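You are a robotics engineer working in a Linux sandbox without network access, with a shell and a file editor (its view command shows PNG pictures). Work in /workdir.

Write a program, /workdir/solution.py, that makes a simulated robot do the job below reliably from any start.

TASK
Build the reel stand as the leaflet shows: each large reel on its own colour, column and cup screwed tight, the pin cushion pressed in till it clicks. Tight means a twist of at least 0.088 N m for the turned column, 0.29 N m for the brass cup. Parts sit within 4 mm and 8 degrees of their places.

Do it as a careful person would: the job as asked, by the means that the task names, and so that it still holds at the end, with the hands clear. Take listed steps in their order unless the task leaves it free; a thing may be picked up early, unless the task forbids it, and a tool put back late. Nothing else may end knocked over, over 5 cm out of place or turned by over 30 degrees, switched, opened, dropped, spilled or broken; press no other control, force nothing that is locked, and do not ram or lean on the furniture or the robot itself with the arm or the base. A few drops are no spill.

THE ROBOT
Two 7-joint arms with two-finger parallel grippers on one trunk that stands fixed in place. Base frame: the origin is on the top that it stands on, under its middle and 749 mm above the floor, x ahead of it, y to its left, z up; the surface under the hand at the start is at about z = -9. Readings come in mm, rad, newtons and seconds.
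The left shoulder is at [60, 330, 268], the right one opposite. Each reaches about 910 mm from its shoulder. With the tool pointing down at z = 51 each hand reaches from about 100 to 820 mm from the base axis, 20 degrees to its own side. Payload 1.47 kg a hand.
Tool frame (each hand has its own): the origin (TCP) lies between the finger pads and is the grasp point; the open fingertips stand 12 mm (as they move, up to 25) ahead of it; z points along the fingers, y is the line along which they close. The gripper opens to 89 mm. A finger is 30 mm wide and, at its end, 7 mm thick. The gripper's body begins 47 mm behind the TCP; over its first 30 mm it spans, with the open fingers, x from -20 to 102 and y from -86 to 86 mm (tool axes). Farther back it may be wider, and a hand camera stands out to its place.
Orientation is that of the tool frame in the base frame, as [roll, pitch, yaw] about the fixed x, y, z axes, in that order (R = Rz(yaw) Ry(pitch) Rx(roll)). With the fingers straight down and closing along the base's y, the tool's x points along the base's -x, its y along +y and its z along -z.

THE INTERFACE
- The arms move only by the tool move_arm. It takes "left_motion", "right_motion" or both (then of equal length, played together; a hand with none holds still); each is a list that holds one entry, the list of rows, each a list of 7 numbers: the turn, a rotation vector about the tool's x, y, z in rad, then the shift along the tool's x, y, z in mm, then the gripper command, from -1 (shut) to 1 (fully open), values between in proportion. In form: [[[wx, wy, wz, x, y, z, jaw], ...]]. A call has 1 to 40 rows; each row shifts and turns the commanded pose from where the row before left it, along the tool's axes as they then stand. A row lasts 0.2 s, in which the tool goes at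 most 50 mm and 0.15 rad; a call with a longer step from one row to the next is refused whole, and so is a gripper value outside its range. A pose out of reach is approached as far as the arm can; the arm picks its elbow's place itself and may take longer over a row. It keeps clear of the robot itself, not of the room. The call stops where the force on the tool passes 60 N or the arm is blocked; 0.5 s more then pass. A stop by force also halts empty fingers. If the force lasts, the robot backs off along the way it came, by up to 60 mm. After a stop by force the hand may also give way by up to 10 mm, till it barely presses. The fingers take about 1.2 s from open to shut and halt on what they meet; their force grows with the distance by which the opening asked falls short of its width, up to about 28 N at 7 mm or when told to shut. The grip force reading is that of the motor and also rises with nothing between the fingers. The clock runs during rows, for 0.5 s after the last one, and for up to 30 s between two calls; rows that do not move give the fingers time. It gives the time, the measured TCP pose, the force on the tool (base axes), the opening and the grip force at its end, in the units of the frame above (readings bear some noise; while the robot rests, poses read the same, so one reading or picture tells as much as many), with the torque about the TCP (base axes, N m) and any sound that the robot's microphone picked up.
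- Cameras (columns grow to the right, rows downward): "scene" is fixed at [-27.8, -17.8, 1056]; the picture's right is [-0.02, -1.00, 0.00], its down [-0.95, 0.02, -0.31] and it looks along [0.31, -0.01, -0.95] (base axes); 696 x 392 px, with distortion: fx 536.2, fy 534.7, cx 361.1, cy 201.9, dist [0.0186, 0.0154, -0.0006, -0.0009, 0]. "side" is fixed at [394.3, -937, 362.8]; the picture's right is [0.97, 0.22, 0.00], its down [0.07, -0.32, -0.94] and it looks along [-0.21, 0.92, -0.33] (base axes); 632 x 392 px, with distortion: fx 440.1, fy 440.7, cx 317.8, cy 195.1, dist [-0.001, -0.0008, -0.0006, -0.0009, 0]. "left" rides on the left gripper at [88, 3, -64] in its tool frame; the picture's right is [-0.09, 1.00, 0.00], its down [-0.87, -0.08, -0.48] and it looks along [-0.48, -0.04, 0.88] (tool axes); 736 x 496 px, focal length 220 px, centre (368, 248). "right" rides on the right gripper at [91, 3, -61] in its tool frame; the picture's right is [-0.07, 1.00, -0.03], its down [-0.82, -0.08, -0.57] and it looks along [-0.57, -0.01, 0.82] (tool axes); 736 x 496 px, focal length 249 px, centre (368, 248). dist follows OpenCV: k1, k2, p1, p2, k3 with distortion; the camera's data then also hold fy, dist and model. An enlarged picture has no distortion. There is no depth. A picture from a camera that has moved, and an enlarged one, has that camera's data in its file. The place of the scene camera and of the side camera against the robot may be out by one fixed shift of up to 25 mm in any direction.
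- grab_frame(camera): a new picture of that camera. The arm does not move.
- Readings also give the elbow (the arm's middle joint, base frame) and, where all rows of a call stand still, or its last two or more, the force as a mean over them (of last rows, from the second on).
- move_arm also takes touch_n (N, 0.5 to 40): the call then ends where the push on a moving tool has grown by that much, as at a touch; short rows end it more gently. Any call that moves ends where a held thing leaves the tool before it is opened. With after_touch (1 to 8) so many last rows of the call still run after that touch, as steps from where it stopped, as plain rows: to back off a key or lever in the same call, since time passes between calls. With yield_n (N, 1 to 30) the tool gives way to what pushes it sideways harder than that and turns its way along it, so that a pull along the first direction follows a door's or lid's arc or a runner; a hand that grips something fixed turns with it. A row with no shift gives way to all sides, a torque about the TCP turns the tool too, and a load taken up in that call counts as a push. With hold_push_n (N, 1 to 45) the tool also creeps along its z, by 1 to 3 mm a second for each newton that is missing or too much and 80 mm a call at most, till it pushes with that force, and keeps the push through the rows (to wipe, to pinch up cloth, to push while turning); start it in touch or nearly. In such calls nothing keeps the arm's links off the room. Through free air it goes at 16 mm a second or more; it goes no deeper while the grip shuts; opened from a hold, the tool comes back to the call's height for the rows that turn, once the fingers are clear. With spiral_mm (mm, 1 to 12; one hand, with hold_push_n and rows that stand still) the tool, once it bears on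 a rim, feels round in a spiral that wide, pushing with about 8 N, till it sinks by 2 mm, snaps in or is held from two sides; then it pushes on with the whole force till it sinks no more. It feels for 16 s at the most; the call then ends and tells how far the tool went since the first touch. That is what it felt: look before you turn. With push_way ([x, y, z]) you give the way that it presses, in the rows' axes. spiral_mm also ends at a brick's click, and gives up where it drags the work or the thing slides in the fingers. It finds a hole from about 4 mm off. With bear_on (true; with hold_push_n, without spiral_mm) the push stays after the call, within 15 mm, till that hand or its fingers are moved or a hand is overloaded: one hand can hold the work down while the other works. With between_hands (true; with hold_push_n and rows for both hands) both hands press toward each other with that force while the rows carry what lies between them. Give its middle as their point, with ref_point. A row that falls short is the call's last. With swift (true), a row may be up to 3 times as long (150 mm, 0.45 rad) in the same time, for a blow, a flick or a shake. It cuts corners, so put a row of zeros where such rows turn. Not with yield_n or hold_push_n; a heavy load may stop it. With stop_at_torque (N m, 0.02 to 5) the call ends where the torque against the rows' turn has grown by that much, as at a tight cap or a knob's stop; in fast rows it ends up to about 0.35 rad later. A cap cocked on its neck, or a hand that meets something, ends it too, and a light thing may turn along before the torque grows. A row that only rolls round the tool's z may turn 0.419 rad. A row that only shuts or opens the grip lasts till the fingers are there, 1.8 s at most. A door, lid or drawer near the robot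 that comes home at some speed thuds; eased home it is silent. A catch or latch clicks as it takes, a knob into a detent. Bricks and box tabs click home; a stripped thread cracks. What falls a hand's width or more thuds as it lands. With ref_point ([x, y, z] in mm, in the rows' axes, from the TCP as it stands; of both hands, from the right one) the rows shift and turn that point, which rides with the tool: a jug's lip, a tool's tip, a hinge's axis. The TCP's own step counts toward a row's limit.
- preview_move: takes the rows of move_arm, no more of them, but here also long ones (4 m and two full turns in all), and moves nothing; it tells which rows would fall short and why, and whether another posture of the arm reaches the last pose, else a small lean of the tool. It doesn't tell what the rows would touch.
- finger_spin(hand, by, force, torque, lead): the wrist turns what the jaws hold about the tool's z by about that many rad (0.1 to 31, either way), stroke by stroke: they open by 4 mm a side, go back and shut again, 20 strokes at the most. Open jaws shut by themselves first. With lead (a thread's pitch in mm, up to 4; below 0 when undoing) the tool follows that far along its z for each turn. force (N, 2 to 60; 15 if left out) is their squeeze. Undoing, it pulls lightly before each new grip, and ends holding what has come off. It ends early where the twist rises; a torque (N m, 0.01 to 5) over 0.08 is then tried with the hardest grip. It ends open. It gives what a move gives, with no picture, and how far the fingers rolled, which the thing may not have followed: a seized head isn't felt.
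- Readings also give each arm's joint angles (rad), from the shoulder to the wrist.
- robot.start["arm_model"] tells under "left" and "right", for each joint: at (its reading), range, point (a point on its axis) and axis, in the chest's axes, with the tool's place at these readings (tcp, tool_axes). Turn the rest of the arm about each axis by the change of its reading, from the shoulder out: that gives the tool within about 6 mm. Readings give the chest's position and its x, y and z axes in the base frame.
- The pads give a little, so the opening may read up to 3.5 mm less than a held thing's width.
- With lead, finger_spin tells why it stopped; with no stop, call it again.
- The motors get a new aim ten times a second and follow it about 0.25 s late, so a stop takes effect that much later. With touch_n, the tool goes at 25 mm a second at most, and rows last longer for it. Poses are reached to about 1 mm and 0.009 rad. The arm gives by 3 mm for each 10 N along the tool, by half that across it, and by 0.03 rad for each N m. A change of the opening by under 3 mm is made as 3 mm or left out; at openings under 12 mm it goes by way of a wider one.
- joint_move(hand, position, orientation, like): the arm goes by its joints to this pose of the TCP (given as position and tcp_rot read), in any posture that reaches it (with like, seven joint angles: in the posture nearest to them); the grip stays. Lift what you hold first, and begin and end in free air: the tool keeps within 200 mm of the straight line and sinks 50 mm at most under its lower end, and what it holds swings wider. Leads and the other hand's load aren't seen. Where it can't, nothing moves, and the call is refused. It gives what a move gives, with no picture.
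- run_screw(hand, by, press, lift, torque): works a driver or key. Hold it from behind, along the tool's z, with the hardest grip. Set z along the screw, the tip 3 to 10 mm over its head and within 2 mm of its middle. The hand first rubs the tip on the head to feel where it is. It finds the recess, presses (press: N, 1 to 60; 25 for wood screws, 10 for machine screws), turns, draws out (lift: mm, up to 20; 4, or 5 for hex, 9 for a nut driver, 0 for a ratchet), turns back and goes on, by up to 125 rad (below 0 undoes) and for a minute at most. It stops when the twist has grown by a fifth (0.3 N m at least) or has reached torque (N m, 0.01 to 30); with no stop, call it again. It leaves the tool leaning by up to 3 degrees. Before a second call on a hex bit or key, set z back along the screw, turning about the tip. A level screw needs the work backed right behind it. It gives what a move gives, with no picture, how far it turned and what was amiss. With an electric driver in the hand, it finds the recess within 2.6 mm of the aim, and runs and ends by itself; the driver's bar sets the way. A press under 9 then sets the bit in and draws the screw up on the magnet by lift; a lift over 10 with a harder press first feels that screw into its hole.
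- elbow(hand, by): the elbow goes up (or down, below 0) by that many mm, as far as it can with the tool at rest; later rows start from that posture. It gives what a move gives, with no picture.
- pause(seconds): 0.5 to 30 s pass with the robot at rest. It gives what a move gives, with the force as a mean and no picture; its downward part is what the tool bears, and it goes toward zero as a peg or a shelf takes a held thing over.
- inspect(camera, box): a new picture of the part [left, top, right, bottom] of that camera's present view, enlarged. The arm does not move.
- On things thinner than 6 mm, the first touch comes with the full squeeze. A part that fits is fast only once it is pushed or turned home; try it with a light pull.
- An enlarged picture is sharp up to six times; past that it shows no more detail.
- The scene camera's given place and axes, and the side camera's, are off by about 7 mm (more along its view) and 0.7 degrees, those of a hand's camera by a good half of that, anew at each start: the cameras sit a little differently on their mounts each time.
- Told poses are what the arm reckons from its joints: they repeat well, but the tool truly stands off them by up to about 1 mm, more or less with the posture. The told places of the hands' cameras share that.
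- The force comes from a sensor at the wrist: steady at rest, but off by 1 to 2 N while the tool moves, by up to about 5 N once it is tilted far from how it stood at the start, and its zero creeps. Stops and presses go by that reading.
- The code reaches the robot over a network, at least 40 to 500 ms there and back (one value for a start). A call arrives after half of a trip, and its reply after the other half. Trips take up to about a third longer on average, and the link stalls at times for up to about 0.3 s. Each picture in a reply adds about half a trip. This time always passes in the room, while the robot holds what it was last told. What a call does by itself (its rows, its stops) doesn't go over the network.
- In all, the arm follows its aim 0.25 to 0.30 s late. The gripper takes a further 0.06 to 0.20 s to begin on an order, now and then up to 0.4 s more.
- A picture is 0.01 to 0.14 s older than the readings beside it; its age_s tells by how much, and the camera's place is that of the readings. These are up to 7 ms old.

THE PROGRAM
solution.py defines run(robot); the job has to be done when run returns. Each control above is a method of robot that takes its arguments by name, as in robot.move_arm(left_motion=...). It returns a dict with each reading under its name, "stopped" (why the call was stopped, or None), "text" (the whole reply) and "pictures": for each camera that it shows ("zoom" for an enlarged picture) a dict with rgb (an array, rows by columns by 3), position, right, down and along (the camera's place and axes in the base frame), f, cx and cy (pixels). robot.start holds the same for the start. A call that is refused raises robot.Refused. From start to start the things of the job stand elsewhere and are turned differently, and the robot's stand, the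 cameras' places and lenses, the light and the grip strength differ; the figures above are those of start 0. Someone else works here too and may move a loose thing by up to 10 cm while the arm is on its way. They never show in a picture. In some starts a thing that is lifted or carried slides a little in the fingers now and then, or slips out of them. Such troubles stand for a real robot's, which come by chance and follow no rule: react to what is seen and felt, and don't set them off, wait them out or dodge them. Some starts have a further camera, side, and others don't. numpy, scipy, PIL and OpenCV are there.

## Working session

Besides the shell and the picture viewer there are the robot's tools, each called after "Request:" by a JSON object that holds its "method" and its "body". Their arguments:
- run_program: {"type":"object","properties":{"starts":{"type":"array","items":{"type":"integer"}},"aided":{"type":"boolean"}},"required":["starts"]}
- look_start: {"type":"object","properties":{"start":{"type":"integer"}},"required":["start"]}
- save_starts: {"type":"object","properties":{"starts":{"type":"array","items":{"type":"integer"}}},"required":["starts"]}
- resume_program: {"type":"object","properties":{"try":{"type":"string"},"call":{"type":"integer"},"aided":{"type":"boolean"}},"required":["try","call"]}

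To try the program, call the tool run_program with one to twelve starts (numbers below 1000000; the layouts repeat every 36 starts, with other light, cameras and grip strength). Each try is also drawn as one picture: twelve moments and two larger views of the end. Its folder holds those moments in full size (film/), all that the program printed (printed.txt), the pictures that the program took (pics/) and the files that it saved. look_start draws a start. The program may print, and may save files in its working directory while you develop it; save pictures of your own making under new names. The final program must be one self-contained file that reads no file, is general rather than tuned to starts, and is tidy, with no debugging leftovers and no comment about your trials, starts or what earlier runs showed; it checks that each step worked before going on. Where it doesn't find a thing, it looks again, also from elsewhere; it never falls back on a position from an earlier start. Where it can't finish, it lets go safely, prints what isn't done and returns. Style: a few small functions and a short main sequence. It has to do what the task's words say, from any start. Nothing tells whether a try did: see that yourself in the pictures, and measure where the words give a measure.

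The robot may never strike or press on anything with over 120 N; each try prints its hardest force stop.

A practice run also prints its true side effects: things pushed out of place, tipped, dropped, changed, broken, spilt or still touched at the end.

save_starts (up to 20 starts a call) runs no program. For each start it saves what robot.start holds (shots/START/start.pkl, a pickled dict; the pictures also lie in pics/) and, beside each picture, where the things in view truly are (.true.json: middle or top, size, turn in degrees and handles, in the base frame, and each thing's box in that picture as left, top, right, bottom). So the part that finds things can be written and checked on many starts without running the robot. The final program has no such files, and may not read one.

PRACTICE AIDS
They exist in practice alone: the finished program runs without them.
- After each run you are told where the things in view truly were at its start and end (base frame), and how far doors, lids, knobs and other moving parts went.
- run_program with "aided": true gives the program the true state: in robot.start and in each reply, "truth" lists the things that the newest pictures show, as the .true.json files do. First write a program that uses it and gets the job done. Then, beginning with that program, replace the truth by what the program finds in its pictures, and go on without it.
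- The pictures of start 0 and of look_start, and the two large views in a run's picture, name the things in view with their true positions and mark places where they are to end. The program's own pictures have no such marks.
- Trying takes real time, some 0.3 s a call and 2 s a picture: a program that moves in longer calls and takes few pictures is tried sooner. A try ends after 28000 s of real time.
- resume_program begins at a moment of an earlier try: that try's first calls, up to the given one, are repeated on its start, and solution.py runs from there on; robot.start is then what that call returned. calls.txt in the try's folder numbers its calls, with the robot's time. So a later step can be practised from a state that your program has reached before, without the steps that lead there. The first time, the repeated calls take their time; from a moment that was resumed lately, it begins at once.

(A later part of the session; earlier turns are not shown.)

Request:
{"method": "run_program", "body": {"starts": [312,317,318,323,288,289,290,322], "aided": true}}

```text
start 312: the program ran to its end; ended at 1414 s after 942 calls; force stops 0; side effects: none; picture: runs/051_start312/film.png
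truly, at the start (base frame, mm): reel stand base middle [268.0, -90.0, 22.0], turned -105.0 degrees; large red reel middle [380.0, -39.0, 18.0], turned 65.0 degrees; large yellow reel middle [284.0, -459.0, 18.0], turned 99.0 degrees; large green reel middle [448.0, 104.0, 18.0], turned -127.0 degrees; large blue reel middle [284.0, -348.0, 18.0], turned -135.0 degrees; large pink reel middle [272.0, 167.0, 18.0], turned 154.0 degrees; upper tier middle [25.0, -161.0, 10.0], turned -33.0 degrees; brass pin middle [361.0, -275.0, 22.0], turned -58.0 degrees; small white reel middle [139.0, 115.0, 11.0], turned -10.0 degrees; brass pin middle [361.0, -308.0, 22.0], turned 12.0 degrees; small white reel middle [221.0, 67.0, 11.0], turned 119.0 degrees; brass pin middle [361.0, -342.0, 22.0], turned 50.0 degrees; small white reel middle [133.0, -463.0, 11.0], turned 3.0 degrees; brass pin middle [362.0, -375.0, 22.0], turned 36.0 degrees; small white reel middle [240.0, -297.0, 11.0], turned 1.0 degrees; turned column middle [248.0, 283.0, 11.0], turned 175.0 degrees
truly, at the end (base frame, mm): reel stand base middle [269.0, -89.0, 22.0], turned -105.0 degrees; large red reel middle [215.0, -74.0, 35.0], turned 46.0 degrees; large yellow reel middle [237.0, -136.0, 35.0], turned 62.0 degrees; large green reel middle [304.0, -133.0, 35.0], turned -89.0 degrees; large blue reel middle [321.0, -70.0, 35.0], turned -72.0 degrees; large pink reel middle [265.0, -34.0, 35.0], turned 117.0 degrees; upper tier middle [269.0, -90.0, 94.0], turned 74.0 degrees; small white reel middle [258.0, -129.0, 109.0], turned -119.0 degrees; brass pin middle [258.0, -129.0, 105.0], turned 94.0 degrees; small white reel middle [229.0, -77.0, 109.0], turned 25.0 degrees; brass pin middle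 [280.0, -50.0, 105.0], turned 86.0 degrees; small white reel middle [281.0, -50.0, 109.0], turned -107.0 degrees; brass pin middle [308.0, -101.0, 105.0], turned 31.0 degrees; small white reel middle [309.0, -101.0, 109.0], turned 107.0 degrees; turned column middle [269.0, -89.0, 65.0], turned -96.0 degrees; brass cup middle [269.0, -89.0, 121.0], turned 89.0 degrees
pin: dropped for practice
cushion: dropped for practice
The reel stand is built.

start 317: the program ran to its end; ended at 1885 s after 1262 calls; force stops 0; side effects: none; picture: runs/051_start317/film.png
truly, at the start (base frame, mm): reel stand base middle [273.0, 69.0, 27.0], turned 121.0 degrees; large red reel middle [450.0, 71.0, 22.0], turned -116.0 degrees; large yellow reel middle [82.0, 31.0, 22.0], turned 69.0 degrees; large green reel middle [553.0, -235.0, 22.0], turned -94.0 degrees; large blue reel middle [461.0, -40.0, 22.0], turned -46.0 degrees; large pink reel middle [368.0, 240.0, 22.0], turned -10.0 degrees; upper tier middle [281.0, -136.0, 14.0], turned -92.0 degrees; brass pin middle [413.0, -125.0, 27.0], turned 97.0 degrees; small white reel middle [149.0, -262.0, 15.0], turned -163.0 degrees; brass pin middle [404.0, -159.0, 27.0], turned 87.0 degrees; small white reel middle [303.0, -342.0, 15.0], turned 170.0 degrees; brass pin middle [395.0, -193.0, 27.0], turned -156.0 degrees; small white reel middle [553.0, 333.0, 15.0], turned 54.0 degrees; brass pin middle [385.0, -228.0, 27.0], turned 63.0 degrees; small white reel middle [517.0, 232.0, 15.0], turned 74.0 degrees; turned column middle [520.0, 89.0, 15.0], turned -87.0 degrees
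truly, at the end (base frame, mm): reel stand base middle [273.0, 69.0, 27.0], turned 121.0 degrees; large red reel middle [323.0, 99.0, 39.0], turned -67.0 degrees; large yellow reel middle [261.0, 126.0, 39.0], turned 179.0 degrees; large green reel middle [216.0, 73.0, 39.0], turned -69.0 degrees; large blue reel middle [250.0, 13.0, 39.0], turned -55.0 degrees; large pink reel middle [319.0, 30.0, 39.0], turned -42.0 degrees; upper tier middle [273.0, 69.0, 102.0], turned -59.0 degrees; brass pin middle [310.0, 92.0, 113.0], turned 112.0 degrees; small white reel middle [295.0, 32.0, 118.0], turned -5.0 degrees; brass pin middle [251.0, 106.0, 113.0], turned 3.0 degrees; small white reel middle [236.0, 47.0, 118.0], turned -151.0 degrees; brass pin middle [295.0, 32.0, 113.0], turned -48.0 degrees; small white reel middle [251.0, 106.0, 118.0], turned 67.0 degrees; brass pin middle [236.0, 47.0, 113.0], turned 87.0 degrees; small white reel middle [310.0, 92.0, 118.0], turned 56.0 degrees; turned column middle [273.0, 69.0, 72.0], turned 120.0 degrees
column: dropped for practice
large reel: dropped for practice
pin: dropped for practice
small reel: dropped for practice
cushion: dropped for practice
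The reel stand is built.

start 318: the program ran to its end; ended at 1611 s after 1120 calls; force stops 0; side effects: none; picture: runs/051_start318/film.png
truly, at the start (base frame, mm): reel stand base middle [233.0, -126.0, 25.0], turned -133.0 degrees; large red reel middle [348.0, 54.0, 20.0], turned 127.0 degrees; large yellow reel middle [432.0, -445.0, 20.0], turned 68.0 degrees; large green reel middle [451.0, -517.0, 20.0], turned -59.0 degrees; large blue reel middle [220.0, 96.0, 20.0], turned 52.0 degrees; large pink reel middle [216.0, 238.0, 20.0], turned -61.0 degrees; upper tier middle [136.0, -567.0, 12.0], turned 72.0 degrees; brass pin middle [375.0, -319.0, 25.0], turned -123.0 degrees; small white reel middle [392.0, 105.0, 13.0], turned -50.0 degrees; brass pin middle [371.0, -356.0, 25.0], turned -79.0 degrees; small white reel middle [283.0, -428.0, 13.0], turned 172.0 degrees; brass pin middle [367.0, -394.0, 25.0], turned 79.0 degrees; small white reel middle [416.0, -77.0, 13.0], turned 79.0 degrees; brass pin middle [363.0, -431.0, 25.0], turned 44.0 degrees; small white reel middle [520.0, -441.0, 13.0], turned -18.0 degrees; turned column middle [438.0, -157.0, 13.0], turned 55.0 degrees
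truly, at the end (base frame, mm): reel stand base middle [234.0, -125.0, 25.0], turned -133.0 degrees; large red reel middle [189.0, -83.0, 39.0], turned 141.0 degrees; large yellow reel middle [180.0, -156.0, 39.0], turned -2.0 degrees; large green reel middle [246.0, -186.0, 39.0], turned -59.0 degrees; large blue reel middle [296.0, -133.0, 39.0], turned 69.0 degrees; large pink reel middle [261.0, -70.0, 39.0], turned -12.0 degrees; upper tier middle [235.0, -125.0, 105.0], turned 136.0 degrees; brass pin middle [202.0, -94.0, 117.0], turned -159.0 degrees; small white reel middle [202.0, -158.0, 122.0], turned 15.0 degrees; brass pin middle [203.0, -158.0, 117.0], turned -31.0 degrees; small white reel middle [267.0, -156.0, 122.0], turned 77.0 degrees; brass pin middle [266.0, -92.0, 117.0], turned -55.0 degrees; small white reel middle [203.0, -93.0, 122.0], turned 93.0 degrees; brass pin middle [268.0, -157.0, 117.0], turned -12.0 degrees; small white reel middle [267.0, -91.0, 122.0], turned -59.0 degrees; turned column middle [234.0, -125.0, 73.0], turned -61.0 degrees
large reel: dropped for practice
tier: dropped for practice
pin: dropped for practice
small reel: dropped for practice
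The reel stand is built.

start 323: the program ran to its end; ended at 1656 s after 1096 calls; force stops 0; side effects: none; picture: runs/051_start323/film.png
truly, at the start (base frame, mm): reel stand base middle [295.0, 9.0, 27.0], turned -92.0 degrees; large red reel middle [110.0, 149.0, 22.0], turned -80.0 degrees; large yellow reel middle [311.0, 180.0, 22.0], turned -59.0 degrees; large green reel middle [184.0, 404.0, 22.0], turned -135.0 degrees; large blue reel middle [342.0, -458.0, 22.0], turned -133.0 degrees; large pink reel middle [155.0, -390.0, 22.0], turned -56.0 degrees; upper tier middle [221.0, -168.0, 14.0], turned 34.0 degrees; brass pin middle [396.0, -135.0, 27.0], turned -139.0 degrees; small white reel middle [212.0, -355.0, 15.0], turned -50.0 degrees; brass pin middle [397.0, -171.0, 27.0], turned 174.0 degrees; small white reel middle [538.0, -358.0, 15.0], turned -131.0 degrees; brass pin middle [399.0, -207.0, 27.0], turned 82.0 degrees; small white reel middle [400.0, 369.0, 15.0], turned 63.0 degrees; brass pin middle [400.0, -244.0, 27.0], turned 5.0 degrees; small white reel middle [411.0, 101.0, 15.0], turned 116.0 degrees; turned column middle [196.0, 253.0, 15.0], turned 170.0 degrees
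truly, at the end (base frame, mm): reel stand base middle [296.0, 10.0, 27.0], turned -93.0 degrees; large red reel middle [236.0, 11.0, 40.0], turned -101.0 degrees; large yellow reel middle [274.0, -47.0, 40.0], turned -127.0 degrees; large green reel middle [342.0, -28.0, 40.0], turned -138.0 degrees; large blue reel middle [346.0, 43.0, 40.0], turned -142.0 degrees; large pink reel middle [279.0, 68.0, 40.0], turned 73.0 degrees; upper tier middle [296.0, 10.0, 104.0], turned 87.0 degrees; brass pin middle [252.0, 12.0, 115.0], turned 175.0 degrees; small white reel middle [294.0, -35.0, 120.0], turned 38.0 degrees; brass pin middle [294.0, -34.0, 115.0], turned -133.0 degrees; small white reel middle [298.0, 55.0, 120.0], turned -12.0 degrees; brass pin middle [340.0, 8.0, 115.0], turned 41.0 degrees; small white reel middle [339.0, 8.0, 120.0], turned 38.0 degrees; brass pin middle [298.0, 54.0, 115.0], turned 68.0 degrees; small white reel middle [253.0, 12.0, 120.0], turned 92.0 degrees; turned column middle [296.0, 10.0, 73.0], turned -50.0 degrees
large reel: dropped for practice
large reel: the fingers did not get hold
cushion: dropped for practice
The reel stand is built.

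start 288: the program ran to its end; ended at 1896 s after 1178 calls; force stops 0; side effects: none; picture: runs/051_start288/film.png
truly, at the start (base frame, mm): reel stand base middle [267.0, 66.0, 20.0], turned -102.0 degrees; large red reel middle [193.0, -293.0, 15.0], turned 153.0 degrees; large yellow reel middle [274.0, 371.0, 15.0], turned -127.0 degrees; large green reel middle [458.0, -32.0, 15.0], turned 118.0 degrees; large blue reel middle [489.0, 334.0, 15.0], turned -112.0 degrees; large pink reel middle [503.0, 236.0, 15.0], turned 177.0 degrees; upper tier middle [201.0, -156.0, 6.0], turned -28.0 degrees; brass pin middle [367.0, 344.0, 20.0], turned -17.0 degrees; small white reel middle [387.0, -348.0, 7.0], turned 5.0 degrees; brass pin middle [348.0, 311.0, 20.0], turned -24.0 degrees; small white reel middle [452.0, 103.0, 7.0], turned 27.0 degrees; brass pin middle [328.0, 278.0, 20.0], turned -147.0 degrees; small white reel middle [261.0, -395.0, 7.0], turned -173.0 degrees; brass pin middle [308.0, 245.0, 20.0], turned -73.0 degrees; small white reel middle [455.0, 18.0, 7.0], turned -172.0 degrees; turned column middle [404.0, -227.0, 7.0], turned -83.0 degrees
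truly, at the end (base frame, mm): reel stand base middle [267.0, 66.0, 20.0], turned -102.0 degrees; large red reel middle [205.0, 79.0, 34.0], turned -26.0 degrees; large yellow reel middle [235.0, 10.0, 34.0], turned -178.0 degrees; large green reel middle [310.0, 17.0, 34.0], turned -103.0 degrees; large blue reel middle [325.0, 90.0, 34.0], turned -134.0 degrees; large pink reel middle [260.0, 129.0, 34.0], turned 93.0 degrees; upper tier middle [267.0, 65.0, 102.0], turned -13.0 degrees; brass pin middle [312.0, 54.0, 114.0], turned -39.0 degrees; small white reel middle [313.0, 54.0, 119.0], turned -12.0 degrees; brass pin middle [278.0, 111.0, 114.0], turned 71.0 degrees; small white reel middle [221.0, 75.0, 119.0], turned 58.0 degrees; brass pin middle [257.0, 19.0, 114.0], turned 102.0 degrees; small white reel middle [278.0, 110.0, 119.0], turned -91.0 degrees; brass pin middle [221.0, 76.0, 114.0], turned -95.0 degrees; small white reel middle [258.0, 19.0, 119.0], turned -109.0 degrees; turned column middle [267.0, 66.0, 69.0], turned 141.0 degrees
large reel: dropped for practice
cup: dropped for practice
cup: no hand can get at the tier
cup: no hand can get at the tier
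pin: dropped for practice
small reel: dropped for practice
The reel stand is built.

start 289: the program ran to its end; ended at 2015 s after 1231 calls; force stops 0; side effects: none; picture: runs/051_start289/film.png
truly, at the start (base frame, mm): reel stand base middle [262.0, 64.0, 26.0], turned -85.0 degrees; large red reel middle [309.0, 188.0, 21.0], turned 174.0 degrees; large yellow reel middle [429.0, 146.0, 21.0], turned 77.0 degrees; large green reel middle [214.0, 270.0, 21.0], turned -167.0 degrees; large blue reel middle [234.0, -312.0, 21.0], turned 30.0 degrees; large pink reel middle [415.0, -208.0, 21.0], turned -103.0 degrees; upper tier middle [222.0, -111.0, 13.0], turned 107.0 degrees; brass pin middle [356.0, -130.0, 26.0], turned 123.0 degrees; small white reel middle [300.0, 319.0, 14.0], turned -141.0 degrees; brass pin middle [353.0, -166.0, 26.0], turned 51.0 degrees; small white reel middle [333.0, -312.0, 14.0], turned 2.0 degrees; brass pin middle [349.0, -202.0, 26.0], turned -52.0 degrees; small white reel middle [132.0, 9.0, 14.0], turned 16.0 degrees; brass pin middle [346.0, -237.0, 26.0], turned -83.0 degrees; small white reel middle [125.0, 208.0, 14.0], turned 73.0 degrees; turned column middle [409.0, 7.0, 14.0], turned 49.0 degrees
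truly, at the end (base frame, mm): reel stand base middle [262.0, 63.0, 26.0], turned -85.0 degrees; large red reel middle [204.0, 57.0, 38.0], turned 92.0 degrees; large yellow reel middle [250.0, 4.0, 38.0], turned -27.0 degrees; large green reel middle [313.0, 32.0, 38.0], turned 177.0 degrees; large blue reel middle [306.0, 102.0, 38.0], turned 112.0 degrees; large pink reel middle [238.0, 118.0, 38.0], turned -105.0 degrees; upper tier middle [263.0, 63.0, 102.0], turned 95.0 degrees; brass pin middle [259.0, 106.0, 113.0], turned 16.0 degrees; small white reel middle [267.0, 20.0, 118.0], turned 76.0 degrees; brass pin middle [219.0, 59.0, 113.0], turned 143.0 degrees; small white reel middle [306.0, 66.0, 118.0], turned 11.0 degrees; brass pin middle [267.0, 19.0, 113.0], turned 14.0 degrees; small white reel middle [219.0, 59.0, 118.0], turned 156.0 degrees; brass pin middle [306.0, 67.0, 113.0], turned -84.0 degrees; small white reel middle [259.0, 105.0, 118.0], turned -84.0 degrees; turned column middle [262.0, 63.0, 71.0], turned 53.0 degrees
large reel: the fingers did not get hold
tier: dropped for practice
pin: dropped for practice
pin: the pin does not go home
pin: no hand can get at the pin
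small reel: dropped for practice
The reel stand is built.

start 290: the program ran to its end; ended at 1597 s after 1095 calls; force stops 0; side effects: none; picture: runs/051_start290/film.png
truly, at the start (base frame, mm): reel stand base middle [377.0, 119.0, 24.0], turned -167.0 degrees; large red reel middle [232.0, -325.0, 19.0], turned -26.0 degrees; large yellow reel middle [253.0, 253.0, 19.0], turned 17.0 degrees; large green reel middle [215.0, 575.0, 19.0], turned 105.0 degrees; large blue reel middle [382.0, -208.0, 19.0], turned 113.0 degrees; large pink reel middle [199.0, 42.0, 19.0], turned -16.0 degrees; upper tier middle [231.0, -99.0, 12.0], turned -127.0 degrees; brass pin middle [393.0, -22.0, 24.0], turned -32.0 degrees; small white reel middle [335.0, -23.0, 13.0], turned 134.0 degrees; brass pin middle [395.0, -57.0, 24.0], turned -139.0 degrees; small white reel middle [194.0, 160.0, 13.0], turned 140.0 degrees; brass pin middle [397.0, -91.0, 24.0], turned 10.0 degrees; small white reel middle [342.0, -178.0, 13.0], turned -15.0 degrees; brass pin middle [398.0, -126.0, 24.0], turned -36.0 degrees; small white reel middle [230.0, 427.0, 13.0], turned 141.0 degrees; turned column middle [360.0, 306.0, 13.0], turned -143.0 degrees
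truly, at the end (base frame, mm): reel stand base middle [379.0, 114.0, 24.0], turned -171.0 degrees; large red reel middle [369.0, 171.0, 37.0], turned 58.0 degrees; large yellow reel middle [323.0, 123.0, 37.0], turned -175.0 degrees; large green reel middle [353.0, 62.0, 37.0], turned 94.0 degrees; large blue reel middle [420.0, 72.0, 37.0], turned -37.0 degrees; large pink reel middle [431.0, 140.0, 37.0], turned 40.0 degrees; upper tier middle [379.0, 113.0, 99.0], turned -81.0 degrees; brass pin middle [373.0, 155.0, 109.0], turned -69.0 degrees; small white reel middle [338.0, 107.0, 114.0], turned 165.0 degrees; brass pin middle [337.0, 107.0, 109.0], turned -75.0 degrees; small white reel middle [373.0, 156.0, 114.0], turned 26.0 degrees; brass pin middle [386.0, 71.0, 109.0], turned -47.0 degrees; small white reel middle [386.0, 70.0, 114.0], turned 25.0 degrees; brass pin middle [422.0, 119.0, 109.0], turned 37.0 degrees; small white reel middle [423.0, 119.0, 114.0], turned 135.0 degrees; turned column middle [379.0, 114.0, 69.0], turned 2.0 degrees
large reel: the large reel is not where it was seen
large reel: dropped for practice
pin: dropped for practice
small reel: dropped for practice
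The reel stand is built.

start 322: the program ran to its end; ended at 2906 s after 1452 calls; force stops 0; side effects: none; picture: runs/051_start322/film.png
truly, at the start (base frame, mm): reel stand base middle [320.0, 165.0, 28.0], turned -92.0 degrees; large red reel middle [153.0, 96.0, 23.0], turned -139.0 degrees; large yellow reel middle [475.0, 102.0, 23.0], turned 155.0 degrees; large green reel middle [344.0, 414.0, 23.0], turned 134.0 degrees; large blue reel middle [524.0, -229.0, 23.0], turned -135.0 degrees; large pink reel middle [257.0, 421.0, 23.0], turned -31.0 degrees; upper tier middle [168.0, -27.0, 14.0], turned -35.0 degrees; brass pin middle [386.0, -15.0, 28.0], turned -143.0 degrees; small white reel middle [328.0, -208.0, 15.0], turned 101.0 degrees; brass pin middle [381.0, -52.0, 28.0], turned -121.0 degrees; small white reel middle [366.0, 325.0, 15.0], turned 104.0 degrees; brass pin middle [376.0, -90.0, 28.0], turned 27.0 degrees; small white reel middle [164.0, -218.0, 15.0], turned 39.0 degrees; brass pin middle [371.0, -127.0, 28.0], turned 46.0 degrees; small white reel middle [518.0, 394.0, 15.0], turned -168.0 degrees; turned column middle [470.0, 198.0, 15.0], turned -30.0 degrees
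truly, at the end (base frame, mm): reel stand base middle [320.0, 165.0, 28.0], turned -92.0 degrees; large red reel middle [256.0, 167.0, 42.0], turned -29.0 degrees; large yellow reel middle [298.0, 105.0, 42.0], turned -105.0 degrees; large green reel middle [370.0, 126.0, 42.0], turned 128.0 degrees; large blue reel middle [373.0, 200.0, 42.0], turned -109.0 degrees; large pink reel middle [303.0, 225.0, 42.0], turned 80.0 degrees; upper tier middle [320.0, 165.0, 109.0], turned -2.0 degrees; brass pin middle [274.0, 167.0, 121.0], turned -103.0 degrees; small white reel middle [366.0, 164.0, 126.0], turned 68.0 degrees; brass pin middle [321.0, 212.0, 121.0], turned -149.0 degrees; small white reel middle [273.0, 167.0, 126.0], turned -90.0 degrees; brass pin middle [318.0, 119.0, 121.0], turned 65.0 degrees; small white reel middle [321.0, 211.0, 126.0], turned 33.0 degrees; brass pin middle [366.0, 164.0, 121.0], turned 87.0 degrees; small white reel middle [318.0, 119.0, 126.0], turned 84.0 degrees; turned column middle [320.0, 165.0, 77.0], turned -26.0 degrees
large reel: dropped for practice
pin: dropped for practice
small reel: dropped for practice
cushion: dropped for practice
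cushion: the cushion does not click
cushion: the cushion does not click
cushion: the cushion is not where it was seen
cushion: no hand can get at the cushion
cushion: no hand can get at the cushion
cushion: no hand can get at the cushion
cushion: the cup is not where it was seen
cushion: the cushion is not where it was seen
Stopped, as the cushion could not be fitted. Not done: cushion.
```

```bash
cd /workdir; F='^[0-9]+ +[lr] p '; grep -vE "$F" runs/051_start288/log.txt | sed -n '/DROP cup/,/PART pin/p' | cut -c1-150 | head -40; echo; grep -vE "$F" runs/051_start322/log.txt | sed -n '/DROP cushion/,$p' | grep -vE "done|look_at_stand" | cut -c1-160 | head -60
```

```text
496 DROP cup [ 436.1 -368.4  116.5]
498 FAILED in glide dropped for practice right [264.5  64.9 229.4] [-0.3 -0.  -1. ]
498 FAILED in hover dropped for practice q 0.94
498 FAILED in insert dropped for practice q 0.94
505   done clear_hands
535 survey base [266.5  64.5 166.8] block [337 294   3]; cup [ 384 -310    8]T179; pin [307 244  21]; pin [327 277  21]; pin [347 310  21]; pin [367 3
538   hover the cup right [ 383.6 -309.6   36.4] tilt 0.00 rank 0 cost 20.9 of 46 (3.141592653589793,)
539    locate cup r q 0.94 at [ 383.3 -308.9   23.9] moved [-0.3  0.7] -5.9
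543    took 23.1 of 23.5 off [ 0.6 -0.   0.6]
555    took 46.8 of 46.9 off [-0.2  0.6 -0.4]
558   done hand_over
566   hover the cup's place left [266.5  64.5 158.2] tilt 0.00 rank 0 cost 1.0 of 19 ()
567    hold cup TRUE upper tier d [   0.6    1.5 -101.2] tilt 0 x [ 0.9 -0.5  0. ]
568    locate tier l q 0.96 at [266.6  64.9  87.8] moved [0.1 0.4] 0.5
573    inserted [0.5 0.4 3.4]
573 FAILED in hover no hand can get at the tier q 0.96
573 FAILED in screw no hand can get at the tier q 0.96
579   done clear_hands
609 survey base [266.4  64.7 167.6] block [338 294   3]; cup [266  65 137]; pin [307 244  21]; pin [327 277  21]; pin [347 310  21]; pin [367 342  21]
612   hover the cup right [266.4  64.7 247.7] tilt 0.00 rank 0 cost 5.2 of 2 ()
613    locate tier r q 0.94 at [266.2  64.5  87.8] moved [-0.1 -0.2] -0.4
613 FAILED in hover no hand can get at the tier q 0.94
613 FAILED in screw no hand can get at the tier q 0.94
620   done clear_hands
651 survey base [266.1  64.7 167.6] block [337 293   3]; cup [265  65 134]; pin [307 244  21]; pin [327 277  21]; pin [347 310  21]; pin [366 342  21]
658   hover the cup left [266.1  64.7 247.7] tilt 0.00 rank 0 cost 7.7 of 2 ()
659    locate tier l q 0.95 at [266.4  64.9  87.8] moved [0.3 0.2] -0.3
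662   hover the tier left [266.4  64.9 177.8] tilt 0.00 rank 0 cost 6.3 of 2 ()
663    locate base l q 0.74 at [266.6  65.3  -8.1] moved [0.1 0.5] 0.5
664    locate tier l q 0.96 at [266.6  64.8  87.8] moved [ 0.  -0.5] -0.6
666   hover the cup left [266.6  65.3 162.2] tilt 0.00 rank 0 cost 7.6 of 2 ()
667    locate tier l q 0.94 at [266.5  64.8  87.8] moved [-0.  -0.5] -0.7
673    took 46.4 of 46.9 off [-0.   0.3  0.2]
694    stroke twist 0.05
700    took 46.0 of 46.9 off [ 0.4 -0.7  0.6]
720    stroke twist 0.05
726    took 46.8 of 46.9 off [ 0.  -0.6 -0.6]
746    stroke twist 0.05
752    took 46.0 of 46.9 off [-0.3  0.1  0. ]
764    stroke twist 0.47

998 DROP cushion [422.7 186.8 233.9]
999     ['heard: thud']
1000 FAILED in glide dropped for practice left [320.3 163.9 252.9] [ 0.  0. -1.]
1000 FAILED in hover dropped for practice q 0.86
1000 FAILED in insert dropped for practice q 0.86
1036 survey base [319.4 162.9 178. ] block [377 -71  10]; cushi [323 159 163] cpu 370
1044   hover the cushion left [319.4 162.9 276.9] tilt 0.00 rank 0 cost 6.0 of 2 ()
1045    locate cup l q 0.91 at [320.1 163.6 123.6] moved [0.7 0.7] -0.5
1048   hover the cushion left [320.1 163.6 203.1] tilt 0.00 rank 0 cost 3.6 of 2 ()
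1049    locate cup l q 0.91 at [320.8 163.5 123.6] moved [ 0.7 -0.1] -5.5
1059 FAILED in press_home the cushion does not click q 0.91
1096 survey base [320.1 163.  178.1] block [376 -71  10]; cushi [322 161 163] cpu 429
1099   hover the cushion right [320.1 163.  276.9] tilt 0.00 rank 0 cost 7.8 of 2 ()
1100    locate cup r q 0.93 at [319.  164.5 123.6] moved [-1.1  1.5] -2.9
1103   hover the cushion right [319.  164.5 203.1] tilt 0.00 rank 0 cost 4.1 of 2 ()
1104    locate cup r q 0.92 at [318.8 164.2 123.6] moved [-0.2 -0.2] 5.3
1114 FAILED in press_home the cushion does not click q 0.92
1152 survey base [320.1 163.2 177.8] block [377 -71  10]; cushi [463 179  15] cpu 486
1155   hover the cup right [320.1 163.2 170.3] tilt 0.00 rank 0 cost 10.1 of 2 ()
1156    locate tier r q 0.88 at [319.1 164.7  94.1] moved [-1.   1.5] 0.6
1162    took 44.9 of 46.5 off [-0.4 -0.3  0. ]
1163    stroke twist 0.33
1175   hover the cushion left [463.3 178.8  35.1] tilt 0.00 rank 0 cost 3.4 of 274 (0,)
1176 FAILED in locate the cushion is not where it was seen q 0.52
1213 survey base [320.  163.2 178.1] block [376 -71  10]; cushi [255 147  41]T89 cpu 549
1216   hover the cup right [320.  163.2 170.3] tilt 0.00 rank 0 cost 15.3 of 2 ()
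1217    locate tier r q 0.89 at [318.9 164.8  94.1] moved [-1.2  1.6] 0.2
1223    took 44.9 of 46.5 off [-0.3 -0.3 -0.5]
1224    stroke twist 0.34
1226 FAILED in hover no hand can get at the cushion q 0.89
1226 FAILED in hover no hand can get at the cushion q 0.89
1264 survey base [320.  163.3 178. ] block [377 -72  10]; cushi [393 153  34] cpu 607
1272   hover the cup left [320.  163.3 170.3] tilt 0.00 rank 0 cost 15.6 of 2 ()
1273    locate tier l q 0.85 at [321.2 164.3  94.1] moved [1.2 1. ] -0.3
1279    took 46.1 of 46.5 off [-0.3  0.4  0.1]
1280    stroke twist 0.39
1282 FAILED in hover no hand can get at the cushion q 0.85
1282 FAILED in hover no hand can get at the cushion q 0.85
1319 survey base [319.9 162.9 177.9] block [376 -72  10]; cushi [259 136  38]T54 cpu 674
1322   hover the cup right [319.9 162.9 170.3] tilt 0.00 rank 0 cost 20.1 of 2 ()
1323    locate tier r q 0.89 at [318.9 164.6  94.1] moved [-1.1  1.7] 0.4
1329    took 45.2 of 46.5 off [ 0.   0.1 -0.1]
1330    stroke twist 0.31
1332 FAILED in hover no hand can get at the cushion q 0.89
1332 FAILED in hover no hand can get at the cushion q 0.89
1372 survey base [320.2 163.3 178.1] block [376 -71  10]; cushi [322 161 163] cpu 743
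1379   hover the cushion left [320.2 163.3 276.9] tilt 0.00 rank 0 cost 11.0 of 2 ()
1380 FAILED in locate the cup is not where it was seen q 0.43
1416 survey base [320.2 163.3 177.9] block [376 -71  10]; cushi [ 548 -433   15] cpu 799
1424   hover the cup left [320.2 163.3 170.3] tilt 0.00 rank 0 cost 20.6 of 2 ()
1425    locate tier l q 0.85 at [321.1 164.2  94.1] moved [0.9 0.9] -0.0
1431    took 46.1 of 46.5 off [-0.2  0.5  0.8]
1432    stroke twist 0.32
1442   hover the cushion right [ 548.4 -433.1   35.1] tilt 0.00 rank 0 cost 4.8 of 72 (0,)
1443 FAILED in locate the cushion is not where it was seen q 0.40
1443 FAILED in add_part the cushion could not be fitted q 0.40
1443 FAILED in add_part the cushion could not be fitted q 0.40
```

```bash
cd /workdir; ls src tools dev; wc -l src/*; cat src/h_job.py
```

```text
dev:
diag.py
drops.py
dry.py
e1.py
e10.py
e11.py
e12.py
e13.py
e14.py
e15.py
e2.py
e3.py
e4.py
e5.py
e6.py
e7.py
e8.py
e9.py
first.py
holds.py
hooks.py
lib0.py
re302.py
svonly.py

src:
a_head.py
b_shapes.py
c_vision.py
d_arm.py
e_bench.py
f_find.py
g_handle.py
h_job.py

tools:
cal1.py
cal2.py
dv.py
ed.py
holds.py
lg
mk
mont.py
mosaic.py
off.py
pr
sim.py
simall
sv.py
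svall.py
svv.py
tf
tfind.py
truth.py
why.py
   89 src/a_head.py
  129 src/b_shapes.py
  198 src/c_vision.py
  169 src/d_arm.py
  239 src/e_bench.py
  222 src/f_find.py
  229 src/g_handle.py
  190 src/h_job.py
 1465 total


# ---------------------------------------------------------------- fastening

TWISTS = {"column": (0.088, 0.2), "cup": (0.29, 0.44)}  # N m: what counts as tight, and what is aimed at


def reach_over(bench, part, tool, gap):
    """Brings the handier arm straight over a part on the stand. Gives it and its pose down on the part."""
    options = [(arm, pointing(place(bench.seat(part) @ tool), arm.outward(place(bench.base.pose)) + pi))
               for arm in bench.arms]
    arm, goal = hover(bench, [(effort(bench, arm, goal, gap, part) + norm(place(arm.pose - goal)) / 50, arm, goal)
                              for arm, goal in options], f"the {part.name}")
    look_at_stand(bench, arm, part)
    return arm, shift(*place(bench.seat(part) @ tool) - place(goal)) @ goal


def square_tier(bench):
    """Looks whether the loose tier still has a hole over the red reel; if not, shut fingers drag it round."""
    tier = bench.deck
    for _ in range(4):
        arm, _ = reach_over(bench, tier, shift(z=90), 0)
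        seen = locate(bench, arm, tier)
        if bench.in_place(tier, seen, 5):
            return
        deck = np.multiply((46, 0, 15), bench.scale) + [0, 0, TIP]
        tools = [seen @ turn(z=spin + pi / 4) @ pointing(deck, way * pi / 2) for spin in around(4) for way in (-1, 1)]
        arm, tool = hover(bench, [(effort(bench, arm, tool, 0, tier), arm, tool) for tool in tools], "the tier")
        arm.grip(0)
        arm.move(shift(z=-4) @ tool, 3, touch_n=2)
        arm.press(3, 12, bearing((inv(tier.pose) @ seen)[:, 0]) / 12, ref_point=place(inv(arm.pose) @ seen).tolist())
        arm.move(HOVER @ arm.pose, 12)
    raise Failed("the tier is not in line with the red reel")


def jolted(arm, pose):
    return abs(arm.pose[2, 3] - pose[2, 3]) > 2.5


def stroke(arm, start, zero, aim):
    """Turns the gripped part on till the wrist or the thread is at its end. Gives the most twist that it bore.

    The push keeps the base from turning along.
    """
    twists = [0.05]  # so that it begins slowly
    while arm.roll_left() > 0.2 and max(twists) < aim and not jolted(arm, start):
        force, spin = (8, 0.02) if max(twists[-2:]) > 0.04 else (4, 0.15)
        arm.press(force, 2, spin)
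        twists.append(arm.read("ft_torque")[2] - zero)
        if max(twists[-6:]) < max(twists) > aim / 2:  # the pads are slipping
            break
    return max(twists)


def wind(arm, goal, width, tight, aim):
    """Turns a part on, stroke by stroke. Tells whether it got tight; a jolt ends it early."""
    arm.grip(width + PLAY)
    for _ in range(8):
        back = arm.roll_left() - 5.5
        arm.play([[0, 0, back / 16, 0, 0, 0]] * 16 + [[0] * 6] * 5)
        zero = arm.read("ft_torque")[2]
        take(arm, pointing(place(goal), bearing(-arm.pose[:, 0])), width)
        twist = stroke(arm, goal, zero, aim)
        upset, goal = jolted(arm, goal), arm.pose
        arm.grip(width + PLAY)
        if upset or twist > tight + 0.04:
            return not upset
    return False


def screw(bench, part, tight, aim):
    tool, width = grasp(part, 0)
    for _ in range(3):
        if bench.built[-1].name == "tier":
            square_tier(bench)
        arm, goal = reach_over(bench, part, shift(z=part.proud) @ tool, width + PLAY)
        done = wind(arm, goal, width, tight, aim)
        arm.move(HOVER @ arm.pose, 12)
        if done:
            return arm
    raise Failed(f"the {part.name} does not get tight")


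def nip_up(bench):
    """Work on the tier can ease the column's thread; a twist on the cup's rim draws it tight again."""
    cup = next(thing for thing in bench.built if thing.name == "cup")
    screw(bench, replace(cup, waist=0.7 * cup.height, proud=0), *TWISTS["column"])


def press_home(bench, part, told):
    """Presses on the part with shut fingers, harder each time, till it has clicked."""
    def clicked():
        return any("snap" in text or "click" in text for text in bench.link.told[told:])

    arm, goal = reach_over(bench, part, shift(z=part.height + TIP), 0)
    arm.grip(0)
    for force in (25, 45, 45):
        arm.move(shift(z=-4) @ goal, 3, touch_n=4)
        arm.press(force, 12)
        arm.move(HOVER @ goal, 12)
        if clicked():
            return arm
    raise Failed(f"the {part.name} does not click")


# ---------------------------------------------------------------- the job

def draw_in(arm):
    """Takes the elbow away from a wall at the side, and the hand away from the leaflet ahead."""
    if abs(arm.read("elbow")[1]) > ROOM - 30:
        arm.link("elbow", hand=arm.name, by=100)
    arm.move(shift(min(0, 420 - arm.pose[0, 3]), 0, max(0, 300 - arm.pose[2, 3])) @ arm.pose)


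def clear_hands(bench):
    """Frees both hands, puts down what they hold, and takes them out of the way."""
    for arm in bench.arms:
        if arm.load is None or arm.read("opening") < 2:
            arm.load = None
            release(arm)
    for arm in sorted(bench.arms, key=lambda arm: (bool(arm.load), arm.side * arm.pose[1, 3])):
        if arm.pose[2, 3] < 400:
            arm.move(HOVER @ arm.pose if arm.pose[2, 2] < -0.8 else arm.pose @ shift(z=-70), 12)
        if arm.load:
            set_down(bench, arm)
        park(bench, arm)


def add_part(bench, part):
    """Puts the next part on the stand; after a mishap it takes stock and tries again."""
    told, bench.misses, bench.tried = len(bench.link.told), [], []
    for attempt in range(9):
        try:
            if attempt or part.pose is None:
                clear_hands(bench)
                survey(bench)
            if part.pose is None:
                raise Failed(f"the {part.name} is not to be seen")
            if not bench.in_place(part, part.pose, 8):
                if part.name == "column" and attempt < 3:
                    clear_round_stand(bench)
                if part.host == "cup":
                    nip_up(bench)
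                arm = fetch(bench, part)
                insert(bench, arm)
            else:
                bench.misses.append(part.middle)
                arm, _ = reach_over(bench, part, shift(z=130), 0)
            if part.name in TWISTS:
                arm = screw(bench, part, *TWISTS[part.name])
            elif part.proud:
                arm = press_home(bench, part, told)
            return check_seated(bench, arm, part)
        except Failed as mishap:
            print(f"{part.name}: {mishap}")
    raise Failed(f"the {part.name} could not be fitted")


def review(bench):
    """Looks at the small reels once more; any that has come off is to be fitted anew."""
    for part in [part for part in bench.built if part.name == "small reel"]:
        try:
            check_seated(bench, reach_over(bench, part, shift(z=100), 0)[0], part)
        except Failed:
            bench.built.remove(part)
            bench.loose.append(replace(part, pose=None))


def build(bench):
    while bench.loose:
        add_part(bench, bench.loose[0])
        bench.tick_off()


def run(robot):
    bench = Bench(robot)
    try:
        for arm in bench.arms:
            with suppress(Failed):
                draw_in(arm)
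        build(bench)
        review(bench)
        build(bench)
        print("The reel stand is built.")
    except Failed as reason:
        print(f"Stopped, as {reason}. Not done: {', '.join(part.name for part in bench.loose)}.")
    try:
        clear_hands(bench)
    except Failed as reason:
        print(f"The hands could not be cleared: {reason}.")
```

```bash
cd /workdir; cat src/g_handle.py; cat tools/mk
```

```text
# ---------------------------------------------------------------- handling

LEANS = (0, -0.15, 0.15, -0.3, 0.3, -0.45, -0.6, 0.6, -0.8)
FOOT_LEANS = (-pi / 2, pi / 2, pi)


def grasp(part, lean, past=10):
    """The tool's pose on a part, and the part's width there.

    `lean` is the angle from straight above the upright part; leaning fingertips have their middle
    so far `past` its axis. From a right angle on, they keep to the foot and leave the top to the other hand.
    """
    if abs(lean) < 1:
        tool = shift(z=part.waist) @ turn(y=pi + lean) @ shift(past * np.clip(lean / 0.3, -1, 1), 0, -TIP)
        return tool, part.width(part.waist, part.height)
    edge = part.waist - 4
    width = part.width(edge - 30, edge)
    if lean == pi:
        return shift(z=edge - TIP), width
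    return shift(z=edge - 15) @ turn(y=pi + lean) @ shift(z=min(9, width / 2 - 0.8) - TIP), width


def placings(bench, arm, part, hold, width):
    """The ways to bring a held part to its seat, as (effort, arm, the tool's pose)."""
    tools = [bench.seat(part) @ turn(z=spin) @ inv(hold) for spin in around(4 if part.name == "tier" else 20)]
    return [(effort(bench, arm, tool, width + PLAY, part), arm, tool) for tool in tools]


def onward_effort(bench, arm, part, lean, past):
    """What it takes to get a part from this grasp to its seat, if need be by setting it down between."""
    tool, width = grasp(part, lean, past)
    if lean in FOOT_LEANS:
        return 60 if lean == pi / 2 else 20
    return 12 * abs(lean) + 5 - past / 2 + min(25, *(cost for cost, *_ in placings(bench, arm, part, inv(tool), width)))


def side_grasps(bench, arm, part):
    """The ways to take a part by its sides, as (effort, arm, the tool's pose, width, lean)."""
    level = 0 if part.pose[2, 2] > 0.99 else bearing(part.pose[2])  # a spin with both fingers at one height
    for lean, past in (*product(LEANS + FOOT_LEANS, [10]), *product((-0.3, -0.45, -0.6), (0, -8))):
        tool, width = grasp(part, lean, past)
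        tools = [part.pose @ turn(z=level + spin) @ tool for spin in around(24)]
        costs = [effort(bench, arm, tool, width + PLAY, part) + 40 * abs(tool[2, 1]) for tool in tools]
        if min(costs) < np.inf:
            onward = onward_effort(bench, arm, part, lean, past)
            yield from ((cost + onward, arm, tool, width, lean) for cost, tool in zip(costs, tools))


def odd_grasps(bench, arm, part):
    """Further ways to take a part, by an end or by both, which only serve to get it out of a tight spot."""
    points = apply(part.pose, surface(part.shape.bodies[0][1]).reshape(-1, 3))
    deep = min(7, part.middle[2] - points[:, 2].min() - 1)
    spins = around(4) if abs(part.pose[2, 2]) < 0.2 else around(2) + pi / 2
    for spin, aside, tilt, roll in product(spins, np.linspace(-0.45, 0.45, 7), (0, -0.3, 0.3, -0.6), (0, -0.25, 0.25)):
        tips = pointing(part.middle, bearing(part.pose[:, 2]) + spin) @ shift(aside * part.height, 0, deep)
        tool = shift(z=10 * abs(tilt)) @ tips @ turn(roll, tilt) @ shift(z=-TIP)
        x, y, z = apply(inv(tool), points).T
        width, inner = (2 * y[(abs(x) < 15 - rim) & (z < TIP - rim / 3)].max(initial=0) for rim in (-2, 4))
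        if width - 0.3 < inner and 0 < width < 70:
            cost = effort(bench, arm, tool, width + PLAY, part)
            yield cost + 20 * abs(aside) + 10 * norm([tilt, roll]), arm, tool, width, None


def take(arm, goal, width):
    """Feels its way to a pose with open fingers, and shuts them on something of this width."""
    arm.grip(width + PLAY)
    for step in (5, 2):
        arm.move(goal, step, touch_n=5)
        if norm(place(goal) - place(arm.pose)) > 3:
            raise Failed("the fingers were held up on their way")
    arm.grip(0)
    if abs(arm.read("opening") - width) > 2 + 0.08 * width:
        arm.grip(width + PLAY)
        raise Failed("the fingers did not get hold")


def release(arm):
    if arm.load:
        arm.load.pose = arm.pose @ arm.hold
    arm.load = None
    arm.grip(arm.read("opening") + PLAY)


def hover_to_take(bench, part):
    """Brings a hand over a part. Gives the arm, the tool's pose, the width and the lean of the grasp."""
    def options(kind):
        return [option for arm in bench.arms for option in kind(bench, arm, part)]

    try:
        return hover(bench, options(side_grasps), f"the {part.name}")
    except OutOfReach:
        return hover(bench, options(odd_grasps), f"the {part.name}")


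def pick_up(bench, part):
    """Lifts a part. Gives the arm that has it and the lean of its grasp."""
    bench.misses.append(part.middle)
    arm, tool, width, lean = hover_to_take(bench, part)
    tool = inv(part.pose) @ tool
    part.pose = part.lay = locate(bench, arm, part)
    take(arm, part.pose @ tool, width)
    bench.misses.pop()
    hold = inv(arm.pose) @ part.pose
    arm.load, arm.hold, part.pose = part, shift(y=-part.middle_at(hold)[1]) @ hold, None
    arm.move(HOVER @ arm.pose, 12)
    return arm, lean


def hand_over(bench, giver, lean):
    """Passes a part that is held by its foot to the other hand, which takes it by the top."""
    part, taker, tilt = giver.load, bench.other(giver), abs(lean) / 2
    travel(bench, giver, pointing((320, 0, 170 + 80 * tilt), giver.side * pi / 2, tilt) @ turn(z=pi))
    tool, width = grasp(part, 0)
    goal = min((giver.pose @ giver.hold @ turn(z=spin) @ tool for spin in around(360)), key=lambda goal: goal[2, 0])
    glide(bench, taker, shift(y=taker.side * 80) @ goal @ shift(z=-70))
    taker.move(goal @ shift(z=-70))
    take(taker, goal, width)
    release(giver)
    taker.load, taker.hold, part.pose = part, inv(tool), None
    giver.move(giver.pose @ shift(z=-50))
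    giver.move(shift(y=giver.side * 100) @ giver.pose)
    return taker


def set_down(bench, arm):
    """Puts the held part on a free spot within easy reach: upright if it is held by the top, else as it lay."""
    part, gap = arm.load, arm.read("opening") + PLAY
    rest = np.eye(4) if arm.hold[2, 2] < -0.65 else part.lay
    points = apply(rest, part.shape.rims())
    tool = shift(*-points.mean(0)[:2], -points[:, 2].min()) @ rest @ inv(arm.hold)
    spots = box((180, 440), (-300, 300), (bench.table, bench.table), 12)[::2]
    room = np.minimum(bench.clearance(spots) - np.ptp(points, axis=0)[:2].max() / 2, 45)
    handy = np.min([each.distance(spots) for each in bench.arms], 0)
    costs = -room - 0.2 * handy.clip(0, 300) + 0.02 * norm(spots - place(arm.pose), axis=1)
    goals = [(costs[index], shift(*spots[index]) @ turn(z=spin) @ tool)
             for index in np.argsort(costs)[:100:10] for spin in around(8) if room[index] > 0]
    _, goal = hover(bench, [(cost + effort(bench, arm, goal, gap), arm, goal) for cost, goal in goals], "a free spot")
    arm.move(shift(z=-8) @ goal, 2, touch_n=3)
    release(arm)
    part.pose = goal @ arm.hold
    arm.move(HOVER @ arm.pose, 12)


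def make_room(bench, part):
    """Moves away the loose part that crowds this one most."""
    others = [other for other in bench.loose if other is not part and other.pose is not None]
    for other in sorted(others, key=lambda other: norm(other.middle - part.middle))[:1]:
        if norm(other.middle - part.middle) < 50 + part.height / 2 and other.name != "pin":
            set_down(bench, pick_up(bench, other)[0])


def clear_round_stand(bench):
    """Moves away the loose parts that the stand would hem in by the time they are needed."""
    for index, part in enumerate(bench.loose):
        if index and part.pose is not None and norm(part.middle - place(bench.base.pose)) < 200:
            later = copy(bench)
            later.built = bench.built + [replace(each, pose=bench.seat(each)) for each in bench.loose[:index]]
            later.loose = bench.loose[index:]
            if not any(cost < 18 for arm in bench.arms for cost, *_ in side_grasps(later, arm, part)):
                set_down(bench, pick_up(bench, part)[0])


def fetch(bench, part):
    """Gets a part into a hand that can bring it to its seat."""
    if bench.missed(part.middle):
        make_room(bench, part)
    for _ in range(3):
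        arm, lean = pick_up(bench, part)
        if lean in (-pi / 2, pi):
            arm = hand_over(bench, arm, lean)
        if lean is not None and min(cost for cost, *_ in placings(bench, arm, part, arm.hold, arm.read("opening"))) < 25:
            return arm
        set_down(bench, arm)
    raise Failed(f"no hand can bring the {part.name} to its place")


def look_at_stand(bench, arm, part):
    host = bench.host(part)
    bench.set_stand(host, locate(bench, arm, host))


def seen_hold(bench, arm):
    """Looks how the part sits between the fingers, where it may have slid. Gives its pose in the tool frame."""
    part, expected = arm.load, arm.pose @ arm.hold
    view, pivot = arm.look(part.shape, expected, 15, past_load=False), arm.pose @ shift(z=12)
    view.screens = bench.screens(place(expected), part)
    pose = sweep(view, part.shape, expected, pivot, (5, 0, 7, 0, 0.3, 0))
    pose, quality = fit(view, part.shape, pose, pivot, (1, 0.3, 1, 0, 0.03, 0))
    return inv(arm.pose) @ pose if quality > 0.8 else arm.hold


def insert(bench, arm):
    """Lowers the held part onto its seat. If it stays high, the hand looks again and feels round for the hole."""
    def goal(hold):
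        return bench.seat(part) @ spin @ inv(hold)

    def home(hold):
        return arm.pose[2, 3] - goal(hold)[2, 3] < part.proud + 3

    part = arm.load
    _, tool = hover(bench, placings(bench, arm, part, arm.hold, arm.read("opening")), f"the {part.name}'s place")
    spin = inv(bench.seat(part)) @ tool @ arm.hold
    for force, rows, feel in ((8, 12, {}), (15, 3, {"spiral_mm": 4})):
        look_at_stand(bench, arm, part)
        for above, step in ((part.depth + 12, 4), (part.depth + 5, 4), (-6, 1.5)):
            if arm.move(shift(z=above) @ goal(arm.hold), step, touch_n=5):
                break
        if not home(arm.hold):
            arm.press(force, rows, **feel)
        if home(arm.hold) or home(seen_hold(bench, arm)):
            release(arm)
        arm.move(HOVER @ arm.pose, 12)
        if not arm.load:
            return
        arm.hold = seen_hold(bench, arm)
    raise Failed(f"the {part.name} does not go home")


def check_seated(bench, arm, part):
    look_at_stand(bench, arm, part)
    seat, slack = bench.seat(part), 2 if "reel" in part.name else 1
    view = arm.look(part.shape, seat, 18)
    view.screens = bench.screens(place(seat), part)
    pose = sweep(view, part.shape, shift(z=3) @ seat, seat, (slack, slack, 5, 0, 0, pi / 4))
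    pose, quality = fit(view, part.shape, pose, seat, (0.3, 0.3, 2, 0, 0, 0.05))
    if quality < part.proof or not bench.in_place(part, pose, 5):
        raise Failed(f"the {part.name} is not seen in its place")
#!/bin/bash
cd /workdir; cat src/[a-y]_*.py "$@" > solution.py; cd /tmp && python3 -c "import sys; sys.path.insert(0,'/workdir'); import solution" ; wc -l /workdir/solution.py
```

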